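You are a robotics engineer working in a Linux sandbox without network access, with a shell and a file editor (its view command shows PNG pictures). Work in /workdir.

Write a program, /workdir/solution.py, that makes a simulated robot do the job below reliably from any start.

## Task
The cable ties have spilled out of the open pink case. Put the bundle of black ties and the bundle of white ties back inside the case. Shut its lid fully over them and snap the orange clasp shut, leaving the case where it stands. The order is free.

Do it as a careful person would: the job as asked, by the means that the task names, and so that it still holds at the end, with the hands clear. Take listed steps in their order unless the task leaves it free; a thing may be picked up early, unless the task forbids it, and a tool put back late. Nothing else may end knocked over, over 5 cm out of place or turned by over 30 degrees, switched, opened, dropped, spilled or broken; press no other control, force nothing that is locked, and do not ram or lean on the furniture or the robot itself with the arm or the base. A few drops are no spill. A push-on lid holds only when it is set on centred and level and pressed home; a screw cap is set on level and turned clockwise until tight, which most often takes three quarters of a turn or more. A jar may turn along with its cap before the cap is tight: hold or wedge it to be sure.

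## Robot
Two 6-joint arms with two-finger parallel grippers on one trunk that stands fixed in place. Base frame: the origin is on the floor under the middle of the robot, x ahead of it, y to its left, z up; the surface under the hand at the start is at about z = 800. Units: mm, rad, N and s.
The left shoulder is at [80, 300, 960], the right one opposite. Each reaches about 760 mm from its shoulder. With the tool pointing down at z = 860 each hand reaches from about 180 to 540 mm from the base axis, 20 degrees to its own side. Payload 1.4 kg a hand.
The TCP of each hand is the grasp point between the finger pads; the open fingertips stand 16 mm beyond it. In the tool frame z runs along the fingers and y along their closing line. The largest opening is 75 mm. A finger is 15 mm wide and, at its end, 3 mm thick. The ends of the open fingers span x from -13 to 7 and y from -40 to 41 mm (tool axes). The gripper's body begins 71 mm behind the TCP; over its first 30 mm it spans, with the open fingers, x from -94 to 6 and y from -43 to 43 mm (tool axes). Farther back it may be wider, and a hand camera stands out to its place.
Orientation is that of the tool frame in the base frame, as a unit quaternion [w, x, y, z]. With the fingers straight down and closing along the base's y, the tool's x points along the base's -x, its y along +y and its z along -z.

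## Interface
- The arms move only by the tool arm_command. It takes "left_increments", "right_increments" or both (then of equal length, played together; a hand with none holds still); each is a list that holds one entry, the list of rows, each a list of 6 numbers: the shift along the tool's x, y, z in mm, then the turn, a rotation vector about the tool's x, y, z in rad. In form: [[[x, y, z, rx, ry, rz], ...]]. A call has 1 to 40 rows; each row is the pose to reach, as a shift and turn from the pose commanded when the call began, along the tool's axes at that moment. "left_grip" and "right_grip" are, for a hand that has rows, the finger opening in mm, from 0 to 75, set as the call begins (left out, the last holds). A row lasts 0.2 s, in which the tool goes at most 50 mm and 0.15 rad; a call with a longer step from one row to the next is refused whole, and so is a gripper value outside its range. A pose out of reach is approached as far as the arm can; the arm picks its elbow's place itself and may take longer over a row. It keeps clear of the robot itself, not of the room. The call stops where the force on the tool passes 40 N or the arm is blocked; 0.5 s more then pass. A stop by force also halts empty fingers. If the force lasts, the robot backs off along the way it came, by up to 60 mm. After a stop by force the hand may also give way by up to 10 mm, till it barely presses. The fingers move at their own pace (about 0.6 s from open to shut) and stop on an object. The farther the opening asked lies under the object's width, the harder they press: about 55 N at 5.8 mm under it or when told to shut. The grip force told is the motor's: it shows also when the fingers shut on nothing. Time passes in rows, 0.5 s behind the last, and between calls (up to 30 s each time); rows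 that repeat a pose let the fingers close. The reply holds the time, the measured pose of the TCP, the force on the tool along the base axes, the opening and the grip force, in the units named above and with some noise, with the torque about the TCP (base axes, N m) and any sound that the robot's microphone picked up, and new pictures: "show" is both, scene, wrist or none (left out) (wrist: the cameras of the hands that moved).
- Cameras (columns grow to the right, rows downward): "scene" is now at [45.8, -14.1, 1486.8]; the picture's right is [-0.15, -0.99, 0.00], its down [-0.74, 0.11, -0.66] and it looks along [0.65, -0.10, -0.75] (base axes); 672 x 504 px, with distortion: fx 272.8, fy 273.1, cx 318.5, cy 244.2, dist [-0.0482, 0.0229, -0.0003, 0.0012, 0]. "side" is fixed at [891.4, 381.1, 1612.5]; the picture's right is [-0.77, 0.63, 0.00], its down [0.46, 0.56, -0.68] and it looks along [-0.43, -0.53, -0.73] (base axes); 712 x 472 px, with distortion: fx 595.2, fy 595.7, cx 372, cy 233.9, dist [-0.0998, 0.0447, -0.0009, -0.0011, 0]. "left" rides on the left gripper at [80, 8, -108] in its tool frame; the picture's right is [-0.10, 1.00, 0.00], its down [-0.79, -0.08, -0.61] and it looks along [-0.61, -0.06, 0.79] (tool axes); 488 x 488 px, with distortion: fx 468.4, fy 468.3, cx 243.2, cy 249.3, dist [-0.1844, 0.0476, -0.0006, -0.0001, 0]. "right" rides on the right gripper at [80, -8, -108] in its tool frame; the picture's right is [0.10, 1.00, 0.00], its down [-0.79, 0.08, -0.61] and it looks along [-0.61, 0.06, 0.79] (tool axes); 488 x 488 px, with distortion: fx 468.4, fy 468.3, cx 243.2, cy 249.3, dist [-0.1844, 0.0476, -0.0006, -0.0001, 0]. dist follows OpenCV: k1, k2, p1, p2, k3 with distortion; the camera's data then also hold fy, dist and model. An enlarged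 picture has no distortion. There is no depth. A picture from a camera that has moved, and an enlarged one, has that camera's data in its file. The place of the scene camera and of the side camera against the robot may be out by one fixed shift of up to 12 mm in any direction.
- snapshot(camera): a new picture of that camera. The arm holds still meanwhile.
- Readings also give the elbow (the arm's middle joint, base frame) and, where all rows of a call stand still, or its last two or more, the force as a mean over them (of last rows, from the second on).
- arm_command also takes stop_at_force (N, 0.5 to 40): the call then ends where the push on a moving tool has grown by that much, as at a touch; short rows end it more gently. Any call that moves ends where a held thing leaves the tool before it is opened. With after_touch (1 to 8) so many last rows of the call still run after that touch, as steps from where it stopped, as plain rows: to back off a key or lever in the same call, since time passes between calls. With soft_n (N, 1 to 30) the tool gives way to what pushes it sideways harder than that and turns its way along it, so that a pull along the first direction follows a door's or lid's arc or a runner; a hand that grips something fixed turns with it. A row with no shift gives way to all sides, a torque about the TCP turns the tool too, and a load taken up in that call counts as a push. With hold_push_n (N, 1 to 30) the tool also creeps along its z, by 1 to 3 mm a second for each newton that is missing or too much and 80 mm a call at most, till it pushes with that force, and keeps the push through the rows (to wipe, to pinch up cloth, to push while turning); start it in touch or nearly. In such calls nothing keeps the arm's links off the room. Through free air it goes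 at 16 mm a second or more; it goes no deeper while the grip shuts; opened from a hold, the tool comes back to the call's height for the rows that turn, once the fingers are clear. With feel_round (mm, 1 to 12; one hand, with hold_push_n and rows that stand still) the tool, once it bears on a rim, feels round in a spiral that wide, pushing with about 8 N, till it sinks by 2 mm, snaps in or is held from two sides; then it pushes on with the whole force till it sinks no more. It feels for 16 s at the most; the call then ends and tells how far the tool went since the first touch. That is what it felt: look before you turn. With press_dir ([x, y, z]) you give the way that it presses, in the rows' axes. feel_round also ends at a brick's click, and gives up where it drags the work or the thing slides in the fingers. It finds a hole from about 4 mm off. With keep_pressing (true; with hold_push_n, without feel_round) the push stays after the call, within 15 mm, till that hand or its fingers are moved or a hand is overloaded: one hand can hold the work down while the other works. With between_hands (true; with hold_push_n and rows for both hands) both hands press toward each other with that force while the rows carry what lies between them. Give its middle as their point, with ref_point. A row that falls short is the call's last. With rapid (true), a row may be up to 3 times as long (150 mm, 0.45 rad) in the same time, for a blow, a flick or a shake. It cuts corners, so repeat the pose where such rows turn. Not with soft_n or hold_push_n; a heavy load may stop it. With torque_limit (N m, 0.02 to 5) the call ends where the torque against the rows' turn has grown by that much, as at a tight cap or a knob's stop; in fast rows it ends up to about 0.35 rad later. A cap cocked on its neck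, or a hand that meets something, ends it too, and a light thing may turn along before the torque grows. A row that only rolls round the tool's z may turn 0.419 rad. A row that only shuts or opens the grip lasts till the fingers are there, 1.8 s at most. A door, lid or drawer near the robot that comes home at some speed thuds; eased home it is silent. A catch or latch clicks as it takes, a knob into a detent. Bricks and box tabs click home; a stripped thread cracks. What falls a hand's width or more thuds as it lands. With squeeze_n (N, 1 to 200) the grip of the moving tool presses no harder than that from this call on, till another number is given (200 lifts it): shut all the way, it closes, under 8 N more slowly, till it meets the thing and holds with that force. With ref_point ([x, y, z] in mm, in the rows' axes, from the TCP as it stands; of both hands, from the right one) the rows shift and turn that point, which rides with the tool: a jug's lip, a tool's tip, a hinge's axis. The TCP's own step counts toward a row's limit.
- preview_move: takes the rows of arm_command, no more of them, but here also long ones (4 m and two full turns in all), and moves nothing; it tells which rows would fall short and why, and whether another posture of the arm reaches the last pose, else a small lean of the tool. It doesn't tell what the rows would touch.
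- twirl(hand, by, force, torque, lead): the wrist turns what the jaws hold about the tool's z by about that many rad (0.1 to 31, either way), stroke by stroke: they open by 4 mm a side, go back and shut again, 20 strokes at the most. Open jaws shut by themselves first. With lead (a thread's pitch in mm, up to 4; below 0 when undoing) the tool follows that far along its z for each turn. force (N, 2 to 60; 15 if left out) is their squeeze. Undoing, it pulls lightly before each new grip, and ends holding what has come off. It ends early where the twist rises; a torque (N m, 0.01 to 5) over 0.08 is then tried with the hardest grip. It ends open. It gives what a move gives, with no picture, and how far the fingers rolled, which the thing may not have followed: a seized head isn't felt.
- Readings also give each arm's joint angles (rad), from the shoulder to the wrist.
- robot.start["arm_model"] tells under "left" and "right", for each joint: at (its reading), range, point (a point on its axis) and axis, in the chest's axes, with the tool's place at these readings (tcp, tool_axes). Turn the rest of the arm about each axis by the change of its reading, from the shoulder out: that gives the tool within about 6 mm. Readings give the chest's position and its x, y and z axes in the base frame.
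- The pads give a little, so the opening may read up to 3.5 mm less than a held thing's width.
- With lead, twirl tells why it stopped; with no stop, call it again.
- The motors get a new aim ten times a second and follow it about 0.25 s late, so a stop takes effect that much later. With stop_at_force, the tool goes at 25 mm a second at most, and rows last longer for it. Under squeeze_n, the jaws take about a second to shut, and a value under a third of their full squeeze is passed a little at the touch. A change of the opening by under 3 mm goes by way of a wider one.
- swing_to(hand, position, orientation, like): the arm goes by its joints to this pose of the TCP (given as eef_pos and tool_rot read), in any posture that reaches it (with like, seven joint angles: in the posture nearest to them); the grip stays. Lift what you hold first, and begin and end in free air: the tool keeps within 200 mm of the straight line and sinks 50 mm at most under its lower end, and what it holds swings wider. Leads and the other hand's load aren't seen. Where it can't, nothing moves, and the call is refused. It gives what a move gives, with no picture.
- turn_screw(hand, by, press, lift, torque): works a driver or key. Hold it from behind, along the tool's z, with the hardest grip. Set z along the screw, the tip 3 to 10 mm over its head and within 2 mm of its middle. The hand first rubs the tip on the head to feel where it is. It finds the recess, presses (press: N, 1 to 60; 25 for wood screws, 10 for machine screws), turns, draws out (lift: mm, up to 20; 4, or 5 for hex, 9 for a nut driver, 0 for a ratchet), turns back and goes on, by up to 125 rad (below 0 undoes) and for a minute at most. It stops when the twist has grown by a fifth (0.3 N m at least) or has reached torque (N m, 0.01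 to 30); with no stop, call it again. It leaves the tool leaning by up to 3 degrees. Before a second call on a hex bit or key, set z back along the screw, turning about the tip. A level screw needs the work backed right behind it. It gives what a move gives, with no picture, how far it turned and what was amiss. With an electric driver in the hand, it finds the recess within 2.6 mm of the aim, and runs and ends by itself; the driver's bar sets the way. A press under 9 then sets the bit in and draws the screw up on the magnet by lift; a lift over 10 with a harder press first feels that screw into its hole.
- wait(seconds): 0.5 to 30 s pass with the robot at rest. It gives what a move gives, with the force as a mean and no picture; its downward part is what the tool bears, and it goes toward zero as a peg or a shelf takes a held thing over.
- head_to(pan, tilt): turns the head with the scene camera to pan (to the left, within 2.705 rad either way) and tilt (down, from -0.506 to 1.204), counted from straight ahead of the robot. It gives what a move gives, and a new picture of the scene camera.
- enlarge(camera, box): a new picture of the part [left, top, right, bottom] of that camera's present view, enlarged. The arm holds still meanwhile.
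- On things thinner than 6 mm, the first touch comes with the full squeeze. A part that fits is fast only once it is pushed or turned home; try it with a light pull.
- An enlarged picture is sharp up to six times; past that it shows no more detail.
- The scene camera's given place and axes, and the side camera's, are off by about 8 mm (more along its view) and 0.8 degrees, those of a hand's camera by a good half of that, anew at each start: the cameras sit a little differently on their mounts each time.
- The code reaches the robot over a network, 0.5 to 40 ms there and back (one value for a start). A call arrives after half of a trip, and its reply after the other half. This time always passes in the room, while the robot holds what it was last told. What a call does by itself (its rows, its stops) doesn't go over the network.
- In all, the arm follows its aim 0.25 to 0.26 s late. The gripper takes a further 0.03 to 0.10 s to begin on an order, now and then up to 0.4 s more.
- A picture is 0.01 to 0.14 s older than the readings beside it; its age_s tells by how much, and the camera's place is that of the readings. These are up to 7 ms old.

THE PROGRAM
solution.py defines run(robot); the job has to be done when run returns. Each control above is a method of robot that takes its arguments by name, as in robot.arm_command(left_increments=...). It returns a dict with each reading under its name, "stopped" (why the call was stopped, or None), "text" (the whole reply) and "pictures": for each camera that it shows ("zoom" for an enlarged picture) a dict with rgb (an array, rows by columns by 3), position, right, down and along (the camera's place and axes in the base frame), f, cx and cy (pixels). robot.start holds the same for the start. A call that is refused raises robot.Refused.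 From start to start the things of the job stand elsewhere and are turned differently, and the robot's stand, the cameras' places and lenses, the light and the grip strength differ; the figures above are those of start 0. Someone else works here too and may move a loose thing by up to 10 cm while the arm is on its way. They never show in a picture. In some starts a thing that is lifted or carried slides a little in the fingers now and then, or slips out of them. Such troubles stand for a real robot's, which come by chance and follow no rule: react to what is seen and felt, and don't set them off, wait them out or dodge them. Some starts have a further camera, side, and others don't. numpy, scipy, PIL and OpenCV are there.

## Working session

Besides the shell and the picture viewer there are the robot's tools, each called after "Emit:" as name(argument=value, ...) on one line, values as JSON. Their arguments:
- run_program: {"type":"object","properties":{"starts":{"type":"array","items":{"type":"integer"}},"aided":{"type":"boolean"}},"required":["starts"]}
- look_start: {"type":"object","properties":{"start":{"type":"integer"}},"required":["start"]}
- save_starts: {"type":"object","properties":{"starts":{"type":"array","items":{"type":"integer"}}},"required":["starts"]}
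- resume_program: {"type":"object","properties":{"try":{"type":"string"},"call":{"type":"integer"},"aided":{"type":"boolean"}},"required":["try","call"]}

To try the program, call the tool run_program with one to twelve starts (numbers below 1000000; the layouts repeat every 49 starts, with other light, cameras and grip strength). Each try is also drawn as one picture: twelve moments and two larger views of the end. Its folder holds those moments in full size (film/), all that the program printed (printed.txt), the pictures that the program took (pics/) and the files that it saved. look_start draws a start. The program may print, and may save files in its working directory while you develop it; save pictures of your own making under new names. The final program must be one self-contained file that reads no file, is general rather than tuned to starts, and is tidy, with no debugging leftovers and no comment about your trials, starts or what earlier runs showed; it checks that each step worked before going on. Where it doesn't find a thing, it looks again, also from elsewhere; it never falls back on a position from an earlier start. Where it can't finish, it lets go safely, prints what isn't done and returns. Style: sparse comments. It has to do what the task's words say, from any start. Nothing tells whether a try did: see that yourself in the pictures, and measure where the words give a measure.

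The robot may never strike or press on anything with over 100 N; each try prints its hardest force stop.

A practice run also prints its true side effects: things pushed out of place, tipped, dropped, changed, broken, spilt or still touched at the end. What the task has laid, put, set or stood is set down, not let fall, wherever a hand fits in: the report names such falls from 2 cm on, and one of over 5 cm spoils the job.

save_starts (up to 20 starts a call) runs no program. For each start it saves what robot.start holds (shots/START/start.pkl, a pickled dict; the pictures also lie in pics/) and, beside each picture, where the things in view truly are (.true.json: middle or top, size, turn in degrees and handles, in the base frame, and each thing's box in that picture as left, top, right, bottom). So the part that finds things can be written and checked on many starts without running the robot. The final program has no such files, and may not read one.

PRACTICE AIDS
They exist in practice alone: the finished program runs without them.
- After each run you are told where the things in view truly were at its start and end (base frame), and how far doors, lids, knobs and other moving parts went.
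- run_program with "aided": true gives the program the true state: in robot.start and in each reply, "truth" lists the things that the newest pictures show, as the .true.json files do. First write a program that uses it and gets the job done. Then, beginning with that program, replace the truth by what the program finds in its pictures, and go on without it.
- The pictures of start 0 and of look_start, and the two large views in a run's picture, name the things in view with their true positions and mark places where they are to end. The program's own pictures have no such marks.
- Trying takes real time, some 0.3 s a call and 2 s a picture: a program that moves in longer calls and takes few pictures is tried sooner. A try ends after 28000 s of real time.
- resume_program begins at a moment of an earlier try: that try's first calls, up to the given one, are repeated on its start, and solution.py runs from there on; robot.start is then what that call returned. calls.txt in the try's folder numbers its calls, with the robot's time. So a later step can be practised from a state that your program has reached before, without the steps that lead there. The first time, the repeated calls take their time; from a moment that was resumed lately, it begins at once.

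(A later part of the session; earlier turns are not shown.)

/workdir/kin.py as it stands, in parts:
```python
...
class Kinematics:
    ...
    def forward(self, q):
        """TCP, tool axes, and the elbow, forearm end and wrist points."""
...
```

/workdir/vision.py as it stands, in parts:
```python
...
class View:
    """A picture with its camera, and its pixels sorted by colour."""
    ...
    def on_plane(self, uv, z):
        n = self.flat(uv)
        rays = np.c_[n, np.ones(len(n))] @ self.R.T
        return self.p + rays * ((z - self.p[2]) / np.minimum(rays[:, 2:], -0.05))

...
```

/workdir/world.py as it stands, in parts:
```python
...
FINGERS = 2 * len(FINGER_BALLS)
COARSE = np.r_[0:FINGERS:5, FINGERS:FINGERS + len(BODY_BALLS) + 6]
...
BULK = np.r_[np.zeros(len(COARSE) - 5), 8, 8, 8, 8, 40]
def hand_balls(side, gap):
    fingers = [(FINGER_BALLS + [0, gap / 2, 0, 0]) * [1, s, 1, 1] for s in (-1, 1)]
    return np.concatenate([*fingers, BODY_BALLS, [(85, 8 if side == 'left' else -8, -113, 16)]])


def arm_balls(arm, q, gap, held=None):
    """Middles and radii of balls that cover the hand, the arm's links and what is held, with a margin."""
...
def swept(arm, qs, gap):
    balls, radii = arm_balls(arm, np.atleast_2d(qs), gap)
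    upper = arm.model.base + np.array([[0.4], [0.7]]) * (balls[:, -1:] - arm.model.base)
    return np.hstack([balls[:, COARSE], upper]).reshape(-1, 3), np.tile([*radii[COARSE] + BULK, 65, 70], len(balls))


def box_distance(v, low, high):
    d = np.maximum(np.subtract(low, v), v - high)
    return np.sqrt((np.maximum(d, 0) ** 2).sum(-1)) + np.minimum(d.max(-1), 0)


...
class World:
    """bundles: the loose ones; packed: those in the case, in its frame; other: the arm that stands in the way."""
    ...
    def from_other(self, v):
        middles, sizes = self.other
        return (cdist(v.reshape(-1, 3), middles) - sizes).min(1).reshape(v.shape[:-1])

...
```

```bash
cd /workdir && cat > t69.py <<'E'
import pickle,json,numpy as np,cv2
from world import *
np.set_printoptions(suppress=True,linewidth=220,precision=0)
pic=json.load(open('start0/pics/000_side.json')); pic=pic.get('camera',pic); pic['rgb']=cv2.imread('start0/pics/000_side.png')[...,::-1]
v=View(pic); print(v.on_plane([(393,100),(640,272),(612,165),(470,108),(468,66),(700,180)],893))
K,D=pickle.load(open('v/guard.pkl','rb'))
class A: pass
def balls(side,q,gap):
    a=A(); a.model=K[side]; a.side=side; return arm_balls(a,q,gap)
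def body(v,P):
    v=v*[1,1,1]; v[...,1]=np.abs(v[...,1])
    return np.stack([box_distance(v,(-999,-1,0),(P[0],P[1],P[2])),np.hypot(v[...,0]-P[3],v[...,1])-P[4],box_distance(v,(20,260,0),(100,340,P[5]))-P[6]])
P=[140,400,893,0,25,990,0]
H=[];F=[]
for side,qs,oq,gap,ogap,first,why in D:
    b,r=balls(side,qs,gap); d=(body(b[:,:-1],P)-r[:-1])
    if 'body' in why: H.append(np.r_[d[:,first].min(-1),d[:,first].argmin(-1),d[:,first-1].min(-1)])
    if first>0: F.append(d[:,:first].min((1,2)))
print(np.array(H)); F=np.array(F); print([np.sort(F[:,i])[:12] for i in range(3)])
E
python3 t69.py
```

```text
[[ 184. -411.  893.]
 [ 186.  195.  893.]
 [  -1.   10.  893.]
 [  78. -288.  893.]
 [ -38. -407.  893.]
 [ -98.  142.  893.]]
[[ 15.  90. 115.  22.  56.  59.  19.  92. 118.]
 [ 20.  88. 182.   1.  56.   0.  25.  91. 185.]
 [ 70. 197.   2.  56.  48.  56.  75. 197.   2.]
 [  5.  12. 168.  34.  56.  60.  10.  15. 169.]
 [ 74. 245.  -9.  56.  60.  56.  78. 246.  -5.]
 [ 26. 133.   6.  48.  57.  56.  28. 136.   9.]
 [-29.  -4. 167.  38.  58.  60. -30.   2. 168.]
 [ -4.  26.  12.  23.  58.  42.  -4.  23.  21.]
 [-28.  33. 148.  56.  58.  42. -29.  37. 150.]
 [119. -17. 174.   0.  42.  60. 118. -16. 176.]
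 [ 66. 277.  -9.  56.  60.  56.  69. 279.  -4.]
 [-42.  34.  52.  56.  60.  48. -40.  39.  58.]
 [ 71.  95.  56.  42.  58.  56.  73.  97.  56.]
 [-33.   9.  43.  56.  60.  48. -28.  14.  46.]
 [ 40. 292.  16.  56.  60.  56.  42. 292.  20.]
 [-12.  44. 135.  11.  42.  60.  -9.  46. 137.]
 [ 16. 134.  62.   2.  60.  38.  23. 136.  68.]
 [ 45. 110.  10.   1.  42.  56.  49. 113.  12.]
 [ 11.  46. 123.  16.  56.  59.  16.  49. 126.]
 [ 59. 225.  23.  22.  57.  56.  63. 225.  27.]
 [ -2. 130.  22.  37.  57.  56.   1. 131.  25.]
 [  4. 156.   6.  22.  38.  50.   7. 156.  10.]
 [ 39. 123.  31.  22.  58.  37.  40. 123.  35.]
 [  1.  49.  92.  13.  60.  41.   7.  54.  96.]
 [ -6.  63.  22.  31.  60.  41.   1.  66.  29.]
 [-23. 156.  27.  23.  44.  25. -20. 156.  32.]
 [-13.  95.  97.  22.  22.  56. -12.  99.  99.]
 [-12. 104. 136.  31.  59.  38.  -7. 107. 139.]
 [ 15. 119. 114.   1.  56.  22.  21. 121. 117.]
 [ 20. 155.  70.  13.  56.  20.  24. 156.  74.]
 [  3. 145.  53.  40.  58.  41.   6. 145.  57.]
 [-33.  14.  83.  17.  57.  22. -28.  19.  86.]
 [-22.  37.   8.  28.  60.  38. -16.  41.  16.]]
[array([-40., -30., -30., -28., -28., -27., -24., -20., -20., -19., -19., -17.]), array([-40., -16., -16., -12.,  -5.,   2.,   3.,   4.,   6.,  11.,  13.,  14.]), array([-5., -4., -3.,  0.,  2.,  2.,  6.,  7.,  9., 10., 12., 12.])]
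```

```bash
cd /workdir && cat > t70.py <<'E'
import pickle,numpy as np
from world import *
from scipy.optimize import minimize
np.set_printoptions(suppress=True,linewidth=220,precision=0)
K,D=pickle.load(open('v/guard.pkl','rb'))
class A: held=None
def mk(s):
    a=A(); a.model=K[s]; a.side=s; return a
H=[];F=[]
for side,qs,oq,gap,ogap,first,why in D:
    if ogap>10 or abs(oq[0]+0.6)<0.05 or 'body' in why: continue
    other='right' if side=='left' else 'left'
    w=World(None,None); w.other=swept(mk(other),oq,ogap)
    b,r=arm_balls(mk(side),qs,gap)
    lack=(r[COARSE]-(w.from_other(b[:,COARSE])-BULK-26)).max(-1)
    if first<40: H.append(lack[first])
    if 0<first: F.append(lack[:first].max())
print(len(H),np.percentile(H,[0,1,5,10,25,50,75,90,100])); print(len(F),np.percentile(F,[50,75,90,95,100]))
# fit of free spheres
def parts(s,q,gap):
    p,R,J=K[s].forward(q); az=K[s].sign*q[0]; sh=K[s].base+K[s].shoulder*np.array([np.cos(az),np.sin(az),0])
    h=hand_balls(s,gap); t=np.linspace(0,1,9)[:,None]
    w=lambda b:(p+b[:,:3]@R.T,b[:,3])
    return dict(up=(sh+t[:-2]*(J[0]-sh),0),elbow=(J[:1],0),fore=(J[0]+t[2:]*(J[1]-J[0]),0),link=(J[1]+t*(J[2]-J[1]),0),fing=w(h[:FINGERS]),body=w(h[FINGERS:-3]),cam=w(h[-3:]))
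def dist(side,q,gap,oq,ogap):
    a=parts(side,q,gap); b=parts('right' if side=='left' else 'left',oq,ogap)
    return np.array([[(cdist(a[i][0],b[j][0])-np.reshape(a[i][1],(-1,1))-b[j][1]).min() for j in b] for i in a])
Hd=[];Fd=[]
for side,qs,oq,gap,ogap,first,why in D:
    if ogap>10 or abs(oq[0]+0.6)<0.05 or 'body' in why: continue
    if 8<first<40: Hd.append(dist(side,qs[first],gap,oq,ogap))
    if first>8: Fd.append(dist(side,qs[first-1],gap,oq,ogap))
Hd,Fd=np.array(Hd),np.array(Fd)
def g(r,M): return (M-r[:,None]-r).min((1,2))
f=lambda r:(np.maximum(g(r,Hd),0)**2).sum()+(np.minimum(g(r,Fd),0)**2).sum()
r=minimize(f,[65,65,65,65,15,15,15],method='Powell').x
print('up elbow fore link fing body cam',r,np.percentile(g(r,Hd),[0,5,25,50,75,95,100]),np.percentile(g(r,Fd),[0,5,25,50]))
for M in Hd[np.argsort(-g(r,Hd))[:15]]:
    E=M-r[:,None]-r; print(np.unravel_index(E.argmin(),E.shape),E.min().round(),end='; ')
E
python3 t70.py
```

```text
276 [-29. -21. -13.  -8.   5.  27.  44.  54.  81.]
660 [ 8. 35. 49. 56. 80.]
up elbow fore link fing body cam [ 95.  65. -43.  64.  -3.  -6. -14.] [-51. -26. -15.  -5.  11.  34.  44.] [-48. -17.  -1.  23.]
(np.int64(6), np.int64(3)) 44.0; (np.int64(6), np.int64(3)) 42.0; (np.int64(6), np.int64(3)) 41.0; (np.int64(3), np.int64(5)) 40.0; (np.int64(5), np.int64(3)) 40.0; (np.int64(5), np.int64(3)) 39.0; (np.int64(4), np.int64(5)) 39.0; (np.int64(5), np.int64(3)) 38.0; (np.int64(5), np.int64(3)) 37.0; (np.int64(4), np.int64(3)) 37.0; (np.int64(4), np.int64(3)) 35.0; (np.int64(5), np.int64(3)) 34.0; (np.int64(6), np.int64(3)) 34.0; (np.int64(3), np.int64(3)) 34.0; (np.int64(5), np.int64(3)) 34.0; 
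```

```bash
cd /workdir && cat > t71.py <<'E'
import pickle,numpy as np
from world import *
from scipy.optimize import minimize
np.set_printoptions(suppress=True,linewidth=220,precision=0)
K,D=pickle.load(open('v/guard.pkl','rb'))
def parts(s,q,gap):
    p,R,J=K[s].forward(q); az=K[s].sign*q[0]; sh=K[s].base+K[s].shoulder*np.array([np.cos(az),np.sin(az),0])
    h=hand_balls(s,gap); t=np.linspace(0,1,12)[:,None]
    w=lambda b:(p+b[:,:3]@R.T,b[:,3])
    return dict(up=(sh+t*(J[0]-sh),0),fore=(J[0]+t*(J[1]-J[0]),0),link=(J[1]+t*(J[2]-J[1]),0),fing=w(h[:FINGERS]),body=w(h[FINGERS:-3]),cam=w(h[-3:]))
def dist(side,q,gap,oq,ogap):
    a=parts(side,q,gap); b=parts('right' if side=='left' else 'left',oq,ogap)
    return np.array([[(cdist(a[i][0],b[j][0])-np.reshape(a[i][1],(-1,1))-b[j][1]).min() for j in b] for i in a])
Hd=[];Fd=[];info=[]
for n,(side,qs,oq,gap,ogap,first,why) in enumerate(D):
    if ogap>10 or abs(oq[0]+0.6)<0.05 or 'body' in why: continue
    if 8<first<40: Hd.append(dist(side,qs[first],gap,oq,ogap)); info.append((n,first))
    if first>8: Fd.append(dist(side,qs[first-1],gap,oq,ogap))
Hd,Fd=np.array(Hd),np.array(Fd)
print(len(Hd)); print(Fd.min(0)); print(np.percentile(Fd,2,axis=0)); print(Hd.min(0))
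T=np.percentile(Fd,0.5,axis=0)
E=(Hd-T); print(np.percentile(E.min((1,2)),[0,10,25,50,75,90,100]))
names='up fore link fing body cam'.split()
for k in np.argsort(-E.min((1,2)))[:25]:
    o=np.argsort(E[k].ravel())[:3]; print(info[k],[(names[i//6],names[i%6],round(Hd[k].ravel()[i]),round(E[k].ravel()[i])) for i in o])
E
python3 t71.py
```

```text
234
[[308. 129. 129. 175. 115. 180.]
 [136.  58.  58.  72.  59.  48.]
 [128.  81.  80.  40.  39.  30.]
 [110.  51.  38. -13. -31. -19.]
 [ 81.  35.  35. -26. -29. -37.]
 [116.  55.  29. -16. -28.  -6.]]
[[387. 204. 193. 240. 167. 245.]
 [229. 121. 117. 116.  92. 100.]
 [208. 123. 121.  63.  49.  50.]
 [185.  71.  49.  -9. -17.  -8.]
 [145.  56.  47. -12. -20. -16.]
 [177.  90.  52.   7.  -1.  22.]]
[[308. 127. 127. 178. 112. 198.]
 [132.  55.  55.  83.  53.  41.]
 [123.  78.  78.  32.  34.  27.]
 [105.  46.  31. -17. -31. -13.]
 [ 90.  29.  29. -33. -26. -35.]
 [120.  48.  22.  -8. -27.   2.]]
[-59. -12.  -3.   7.  29.  46.  68.]
(631, 22) [('link', 'link', 162, 68), ('link', 'body', 128, 85), ('body', 'link', 125, 86)]
(628, 17) [('link', 'link', 156, 62), ('body', 'body', 51, 76), ('link', 'body', 122, 78)]
(419, 21) [('body', 'link', 100, 61), ('link', 'link', 156, 62), ('fing', 'body', 44, 66)]
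(801, 30) [('body', 'link', 98, 59), ('fing', 'link', 113, 68), ('cam', 'fore', 140, 70)]
(596, 15) [('body', 'link', 98, 59), ('fing', 'link', 121, 76), ('body', 'fore', 123, 78)]
(416, 11) [('body', 'link', 96, 57), ('fing', 'body', 49, 71), ('fing', 'link', 116, 71)]
(693, 15) [('link', 'body', 99, 55), ('fore', 'fing', 155, 56), ('fore', 'body', 131, 64)]
(831, 16) [('cam', 'link', 93, 54), ('cam', 'fore', 135, 65), ('cam', 'body', 59, 73)]
(795, 9) [('body', 'link', 93, 54), ('fing', 'body', 40, 62), ('link', 'link', 163, 69)]
(391, 11) [('fing', 'body', 31, 54), ('fing', 'link', 98, 54), ('body', 'link', 99, 60)]
(799, 13) [('body', 'link', 92, 53), ('fing', 'link', 98, 54), ('fing', 'body', 40, 62)]
(673, 27) [('body', 'link', 90, 51), ('link', 'link', 145, 51), ('link', 'fore', 146, 52)]
(623, 37) [('fing', 'link', 95, 50), ('fing', 'fore', 111, 57), ('body', 'fore', 103, 58)]
(422, 16) [('body', 'link', 89, 50), ('fing', 'link', 99, 54), ('fing', 'body', 43, 66)]
(850, 12) [('body', 'link', 88, 49), ('link', 'link', 151, 57), ('link', 'fore', 152, 58)]
(550, 15) [('fing', 'link', 93, 49), ('body', 'link', 100, 61), ('fing', 'fore', 127, 74)]
(853, 11) [('link', 'link', 142, 49), ('link', 'fore', 142, 49), ('body', 'link', 91, 52)]
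(710, 36) [('fing', 'fing', 37, 48), ('fing', 'body', 30, 53), ('up', 'cam', 277, 58)]
(862, 22) [('cam', 'fore', 118, 48), ('cam', 'link', 91, 52), ('cam', 'body', 57, 70)]
(642, 26) [('link', 'link', 141, 48), ('cam', 'body', 43, 57), ('link', 'body', 102, 58)]
(392, 14) [('body', 'link', 87, 48), ('fing', 'link', 96, 51), ('body', 'fore', 111, 67)]
(407, 13) [('fing', 'body', 25, 48), ('fing', 'fing', 39, 51), ('fing', 'link', 100, 56)]
(845, 13) [('cam', 'fore', 117, 47), ('body', 'link', 97, 58), ('body', 'fore', 108, 63)]
(617, 27) [('body', 'link', 85, 46), ('fing', 'link', 106, 61), ('fing', 'body', 52, 74)]
(591, 29) [('fing', 'link', 90, 46), ('fing', 'body', 30, 52), ('fing', 'fing', 42, 53)]
```

```bash
cd /workdir && cat > t72.py <<'E'
import pickle,numpy as np,collections
from world import *
np.set_printoptions(suppress=True,linewidth=220,precision=0)
K,D=pickle.load(open('v/guard.pkl','rb'))
class A: held=None
def mk(s,K=K):
    a=A(); a.model=K[s]; a.side=s; return a
H=[];F=[]
def sp(s,q,gap,K=K):
    a=mk(s,K); b,r=swept(a,q,gap); return b
for side,qs,oq,gap,ogap,first,why in D:
    if ogap>10 or abs(oq[0]+0.6)<0.05 or 'body' in why: continue
    other='right' if side=='left' else 'left'; o=sp(other,oq,ogap)
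    if 8<first<40: H.append(cdist(sp(side,qs[first],gap),o))
    if first>8: F.append(cdist(sp(side,qs[first-1],gap),o))
H2=[];F2=[]
for d,i,hit,side,q,gap,K2 in pickle.load(open('v/self.pkl','rb')):
    other='right' if side=='left' else 'left'
    (H2 if hit else F2).append(cdist(sp(side,q[side],gap[side],K2),sp(other,q[other],gap[other],K2)))
H,F,H2,F2=map(np.array,(H,F,H2,F2))
r0=swept(mk('left'),np.zeros(6),0)[1]; print(len(r0),r0,COARSE)
def lack(r,M): return (r[:,None]+r+26-M).max((1,2))
def show(r):
    print('hit',np.percentile(lack(r,H),[0,1,5,10,25,50]),'real hit',np.sort(lack(r,H2))[:8],'real free',np.percentile(lack(r,F2),[25,50,75,90,97]),'free',np.percentile(lack(r,F),[10,25,50,75]))
show(r0)
c=collections.Counter()
for M in np.r_[H,H2]:
    E=r0[:,None]+r0+26-M
    if E.max()<-3: c[tuple(sorted(int(v) for v in np.unravel_index(E.argmax(),E.shape)))]+=1
print(c)
n=len(r0)
for name,add in dict(wrist=[(n-6,12)],wrist2=[(n-6,20)],w3=[(n-6,15),(n-7,15)],w4=[(n-7,15),(n-6,15),(n-5,8),(n-4,8),(n-2,8),(n-1,8)],w5=[(n-7,20),(n-6,15),(n-5,8),(n-4,8),(n-2,8),(n-1,8),(20,25)]).items():
    r=r0.copy()
    for i,a in add: r[i]+=a
    print(name,end=' '); show(r)
show(r0+8)
E
python3 t72.py
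```

```text
31 [ 2.  4.  6. 11. 12.  3.  6. 11. 12. 21. 21. 21. 21. 21. 21. 21. 21. 21. 39. 40. 41. 14. 14. 21. 56. 56. 56. 56. 88. 65. 70.] [ 0  5 10 15 20 25 30 35 40 42 43 44 45 46 47 48 49 50 51 52 53 54 55 56 57 58 59 60 61]
hit [-29. -22. -13.  -8.  11.  34.] real hit [-18. -15.  -3.  -1.  -0.   0.   0.   1.] real free [-58. -29. -16.  -8.  -0.] free [-76. -29.   7.  33.]
Counter({(9, 24): 4, (17, 24): 3, (20, 23): 2, (9, 9): 2, (11, 24): 2, (23, 24): 2, (12, 15): 1, (9, 19): 1, (9, 10): 1, (3, 9): 1, (5, 19): 1, (12, 20): 1, (7, 9): 1, (0, 9): 1, (24, 24): 1, (11, 23): 1, (6, 11): 1, (1, 11): 1, (24, 25): 1, (11, 17): 1, (11, 14): 1, (24, 28): 1, (0, 10): 1, (14, 24): 1})
wrist hit [-29. -22. -13.  -5.  11.  34.] real hit [-17. -15.  -1.  -0.   0.   0.   1.   1.] real free [-58. -28. -14.  -8.  -0.] free [-76. -28.   7.  36.]
wrist2 hit [-25. -20. -13.  -1.  13.  34.] real hit [-10.  -9.   3.   4.   4.   5.   7.   7.] real free [-55. -26. -12.  -3.   6.] free [-74. -27.  10.  36.]
w3 hit [-12. -10.  -1.   4.  18.  39.] real hit [-4. -3. 12. 12. 12. 13. 13. 14.] real free [-50. -25. -11.  -0.   8.] free [-76. -25.  12.  38.]
w4 hit [-12. -10.  -1.   4.  18.  39.] real hit [-3.  1. 12. 12. 12. 14. 14. 15.] real free [-50. -24. -11.   1.  11.] free [-75. -25.  12.  38.]
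w5 hit [-2. -1.  4. 11. 28. 44.] real hit [ 2.  6. 14. 14. 17. 17. 17. 18.] real free [-45. -19.  -6.   6.  17.] free [-73. -21.  18.  42.]
hit [-13.  -6.   3.   8.  27.  50.] real hit [-2.  1. 13. 15. 16. 16. 16. 17.] real free [-42. -13.   0.   8.  16.] free [-60. -13.  23.  49.]
```

```bash
cd /workdir && python3 - <<'E'
import pickle,numpy as np
L=pickle.load(open('runs/038_start27/log.pkl','rb'))
for i in range(108,len(L)):
    n,kw,o=L[i]
    if 'left_eef_pos' in o: print(i,[k[0] for k in kw if 'incr' in k],o['left_eef_pos'],o['left_contact_force'],o['right_eef_pos'],kw.get('left_increments',[[[0]]])[0][-1][:3] if 'left_increments' in kw else '',(o['stopped'] or '')[:30])
E
cat t55.py off.py
```

```text
109 ['l'] [398.0, -135.4, 914.9] [-8.3, 11.2, -2.8] [247.6, -434.3, 1081.2] [260.0151300996578, -550.2215717382546, 58.77858017031495] 
110 ['l'] [394.9, -132.3, 881.1] [7.2, -11.5, 1.7] [247.7, -434.2, 1081.2] [0.46523585384646066, -6.948992361395553, 21.708045831583558] 
111 ['l'] [400.3, -132.9, 888.4] [1.1, -2.0, -0.4] [247.6, -434.2, 1081.2] [6.5401479693144156, 5.880345683328877, -6.24595859829511] 
112 ['l'] [400.0, -131.9, 873.9] [6.1, -9.2, 1.1] [247.6, -434.2, 1081.1] [0.23778202804525894, -5.504744023597438, 13.62044399328542] 
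113 ['l'] [400.8, -132.8, 876.4] [-3.1, 3.8, -1.5] [247.6, -434.2, 1081.1] [0.14529220213195582, 2.9090488321614756, -3.0008381047169452] 
114 ['l'] [399.4, -132.8, 871.7] [2.2, -4.8, 5.0] [247.6, -434.2, 1081.1] [-1.7679245058464337, -21.674986997443725, 27.933788814312425] 
115 ['r'] [399.5, -132.7, 871.5] [1.0, -2.2, 4.2] [351.4, -221.4, 908.3]  
116 [] [399.5, -132.7, 871.5] [1.0, -2.5, 4.0] [351.3, -221.4, 908.3]  
118 ['r'] [399.6, -132.6, 871.6] [0.6, -1.3, 4.3] [379.4, -295.7, 863.8]  
119 ['r'] [399.6, -132.6, 871.6] [0.3, -0.8, 4.3] [397.6, -294.0, 840.1]  
120 ['r'] [399.6, -132.6, 871.5] [-0.2, -0.5, 5.7] [389.4, -294.3, 834.2]  
121 ['r'] [399.7, -132.6, 871.5] [-0.8, 0.4, 4.3] [390.6, -296.8, 829.8]  
122 ['r'] [399.7, -132.6, 871.5] [-0.9, -1.1, 4.2] [390.7, -297.5, 829.3]  
123 ['r'] [399.7, -132.6, 871.5] [0.5, -2.1, 5.0] [399.7, -296.7, 821.5]  
124 ['r'] [399.7, -132.6, 871.5] [-0.6, -1.5, 4.6] [399.0, -296.4, 820.3]  
125 ['r'] [400.2, -131.8, 871.8] [0.4, -1.1, 5.0] [400.5, -278.7, 855.1]  
126 ['r'] [400.1, -131.9, 871.8] [-0.3, -1.0, 3.9] [379.8, -284.8, 892.0]  
127 ['r'] [400.2, -131.8, 871.8] [-0.4, -1.3, 3.8] [315.0, -224.9, 1001.1]  
128 [] [400.3, -131.8, 871.8] [-0.2, -1.1, 5.2] [315.0, -224.9, 1001.2]  
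130 ['r'] [400.4, -131.8, 871.8] [-0.4, -1.5, 4.7] [399.8, -273.1, 906.0]  
131 ['r'] [400.4, -131.8, 871.8] [-0.2, -1.6, 4.1] [404.4, -272.5, 878.2]  
132 ['r'] [400.4, -131.8, 871.8] [-0.4, -0.8, 4.7] [400.3, -275.1, 873.8]  
133 ['r'] [400.4, -131.8, 871.8] [0.3, -0.8, 4.9] [399.5, -275.8, 868.4]  
134 ['r'] [400.4, -131.8, 871.8] [0.5, 0.0, 4.3] [399.5, -275.8, 868.4]  
135 ['r'] [400.4, -131.8, 871.8] [-0.8, -0.3, 4.9] [402.4, -276.2, 858.3]  
136 ['r'] [400.4, -131.8, 871.8] [-0.3, -0.4, 4.1] [400.5, -276.8, 856.7]  
137 ['r'] [400.5, -131.7, 871.8] [-0.5, -0.3, 4.4] [399.4, -277.4, 856.8]  
138 ['r'] [400.5, -131.7, 871.8] [-0.3, 0.3, 5.7] [395.4, -278.2, 899.7]  
139 ['r'] [401.1, -132.3, 873.6] [0.1, -0.3, -0.7] [474.6, -283.6, 973.6]  stopped in row 19 (left hand):
140 ['r'] [401.0, -132.3, 873.4] [0.0, -0.7, 0.7] [355.9, -326.7, 996.7]  
141 [] [401.0, -132.3, 873.4] [-0.5, -0.4, 0.1] [355.9, -326.6, 996.6]  
143 ['r'] [401.0, -132.2, 873.3] [0.4, -0.2, 0.8] [367.8, -279.5, 881.5]  
144 ['r'] [401.0, -132.2, 873.4] [0.8, -0.4, -0.5] [379.3, -281.0, 856.8]  
145 ['r'] [401.0, -132.2, 873.4] [0.6, -0.2, 0.8] [378.9, -281.8, 855.0]  
146 ['r'] [401.0, -132.2, 873.4] [0.5, 0.1, 1.1] [381.3, -282.4, 857.4]  
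147 ['r'] [401.0, -132.2, 873.4] [-0.2, 0.0, 0.5] [385.2, -283.6, 845.7]  
148 ['r'] [401.0, -132.2, 873.3] [-0.4, -0.3, 0.7] [387.7, -282.9, 847.0]  
149 ['r'] [400.9, -132.1, 873.3] [-0.6, -0.4, 0.2] [399.2, -276.3, 856.5]  
150 ['r'] [400.9, -132.1, 873.4] [0.1, -0.8, 0.7] [386.4, -272.7, 899.2]  
151 ['r'] [401.0, -131.9, 873.3] [-0.9, 0.8, 0.9] [314.9, -250.3, 977.0]  
152 [] [400.9, -131.9, 873.3] [-0.4, 0.0, 0.5] [316.1, -250.7, 977.1]  
154 ['r'] [400.9, -131.9, 873.3] [0.8, -0.8, 0.9] [396.1, -278.3, 888.1]  
155 ['r'] [400.9, -132.0, 873.3] [0.8, -0.3, 0.7] [402.2, -276.9, 861.5]  
156 ['r'] [400.8, -132.0, 873.3] [-0.7, -0.6, -0.2] [402.7, -277.0, 860.6]  
157 ['r'] [400.8, -132.0, 873.3] [-0.2, -0.4, 0.9] [404.9, -276.5, 848.3]  
158 ['r'] [400.9, -131.9, 873.3] [0.2, -0.6, -0.1] [395.3, -276.0, 848.3]  
159 ['r'] [400.8, -132.0, 873.3] [0.4, 0.2, -0.4] [389.7, -277.0, 890.5]  
160 ['r'] [401.2, -131.8, 873.3] [0.4, 0.2, 0.6] [326.0, -274.3, 964.4]  
161 [] [401.1, -132.0, 873.3] [0.0, -0.4, 0.7] [326.5, -274.3, 964.5]  
163 ['r'] [401.0, -132.0, 873.3] [-0.2, -0.8, 0.4] [366.9, -272.0, 886.8]  
164 ['r'] [401.1, -131.9, 873.3] [0.0, -0.2, 0.6] [375.4, -272.9, 860.2]  
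165 ['r'] [401.0, -132.0, 873.3] [1.5, -0.9, 0.9] [375.9, -274.9, 858.8]  
166 ['r'] [401.0, -132.0, 873.3] [0.4, -0.4, -0.3] [376.6, -275.8, 859.5]  
167 ['r'] [401.0, -132.0, 873.3] [-0.3, -0.4, 0.4] [381.8, -275.8, 851.5]  
168 ['r'] [401.0, -131.9, 873.3] [0.0, -0.2, 0.8] [392.0, -274.8, 854.9]  
169 ['r'] [401.0, -131.9, 873.3] [0.5, -0.3, -0.1] [380.8, -273.0, 897.6]  
170 ['r'] [401.0, -131.8, 873.3] [-0.9, -0.6, 0.4] [318.1, -246.0, 970.2]  
171 [] [401.0, -131.8, 873.3] [0.6, -0.4, 0.1] [318.0, -246.0, 970.2]  
173 ['r'] [400.9, -131.8, 873.3] [0.9, 0.1, -0.7] [253.2, -432.3, 1080.2]  
174 ['l'] [404.5, -134.3, 946.5] [4.2, -5.2, 1.7] [253.3, -432.3, 1080.2] [-0.05713794427529534, 23.64674330843609, -75.53517257285873] 
175 ['l'] [252.7, 438.6, 1069.7] [2.1, 0.8, 1.9] [253.3, -432.4, 1080.6] [189.72173804849325, -489.0985183818928, -299.33554190744803] 
176 [] [252.7, 438.6, 1069.7] [1.6, 1.0, 3.2] [253.3, -432.4, 1080.6]  
from off import *
for s in eval(sys.argv[1]):
    w,arms=world(s); w.bundles={}; w.case.lid=0; t=time.time()
    c,worker,holder,y=plan_clasp(w,arms)
    if holder: w=w.beside(holder,*hold(holder,w.case,y))
    x,c2=plan_hook(w,worker); p,R,_,over=hook(worker,w.case,x)
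    print(s,'total %.0f'%c,worker.side,bool(holder),x,'cost %.0f over %.2f'%(c2,over),'z local',R[0][:,2]@w.case.R,'tips',w.case.local(p+R[0]@TIP)[[1,2,5,8]].round().tolist(),'%.0fs'%(time.time()-t),flush=True)
import t15,t17,pickle,os,time,sys
from plan import *
from t17 import LT,truth,Fake
from arm import Arm
np.set_printoptions(suppress=True,precision=2,linewidth=200)
def first(s): 
    c=[t['centre'] for f in __import__('glob').glob(f'shots/{s}/pics/*.true.json') for t in __import__('json').load(open(f))['things'] if t['name']=='wound stator']
    c=np.array(c); y=c[:,1].max(); row=c[c[:,1]>y-20]; k=row[:,2].argmin()
    pen=LT[s].get('green pen')
    y=min((-329,-379,-429),key=lambda v:abs(v-y))
    x=(row[:,0]-(row[:,2]-824)*44/37).min()
    return x,(-329 if s in(15,31) else y)
def world(s):
    st=pickle.load(open(f'shots/{s}/start.pkl','rb')); arms=[Arm(Fake(st),h) for h in('right','left')]
    case,B=truth(s); f=f'v/room{s}.pkl'
    if not os.path.exists(f):
        ref=Room(t17.setup(13)[1]); room=Room(t15.setup(s,LT[s])[1]); x,y=first(s)
        H=ref.height.copy(); H[:,65:]=0
        H=np.roll(H,(round((x-420)/7),round((y+329)/7)),(0,1)); H[:,100:]=0
        k=65+round((y+329)/7); H[:,k:]=room.height[:,k:]; room.height=H
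        room.build(7*cv2.distanceTransform((H>12).astype(np.uint8),cv2.DIST_L2,5)); room.field=room.field.astype(np.float32)
        pickle.dump(room,open(f,'wb'))
    w=World(pickle.load(open(f,'rb')),case); w.bundles=B
    return w,arms
ALL=[s for s in LT if s<49 or s==67]
if __name__=='__main__':
    for s in eval(sys.argv[1]):
        w,arms=world(s); out='%2d'%s
        for colour in w.bundles:
            t=time.time()
            res=[(*plan_stow(w,a,colour),a) for a in arms]; x,c,a=min(res,key=lambda r:r[1])
            l,e,m,ax=picking(w,a,colour,x[None,:5]); l2,e2=laying(w,a,colour,m,ax,x[None,5:])
            out+=' | %s %s cost %4.0f/%4.0f lack %3.0f %3.0f s %3.0f t %5.2f l %5.2f k %5.2f h %2.0f r %5.2f'%(colour[0],a.side[0],res[0][1],res[1][1],l[0],l2[0],*x[:4],x[7],x[10])
        print(out,'%.1fs'%(time.time()-t),flush=True)
```

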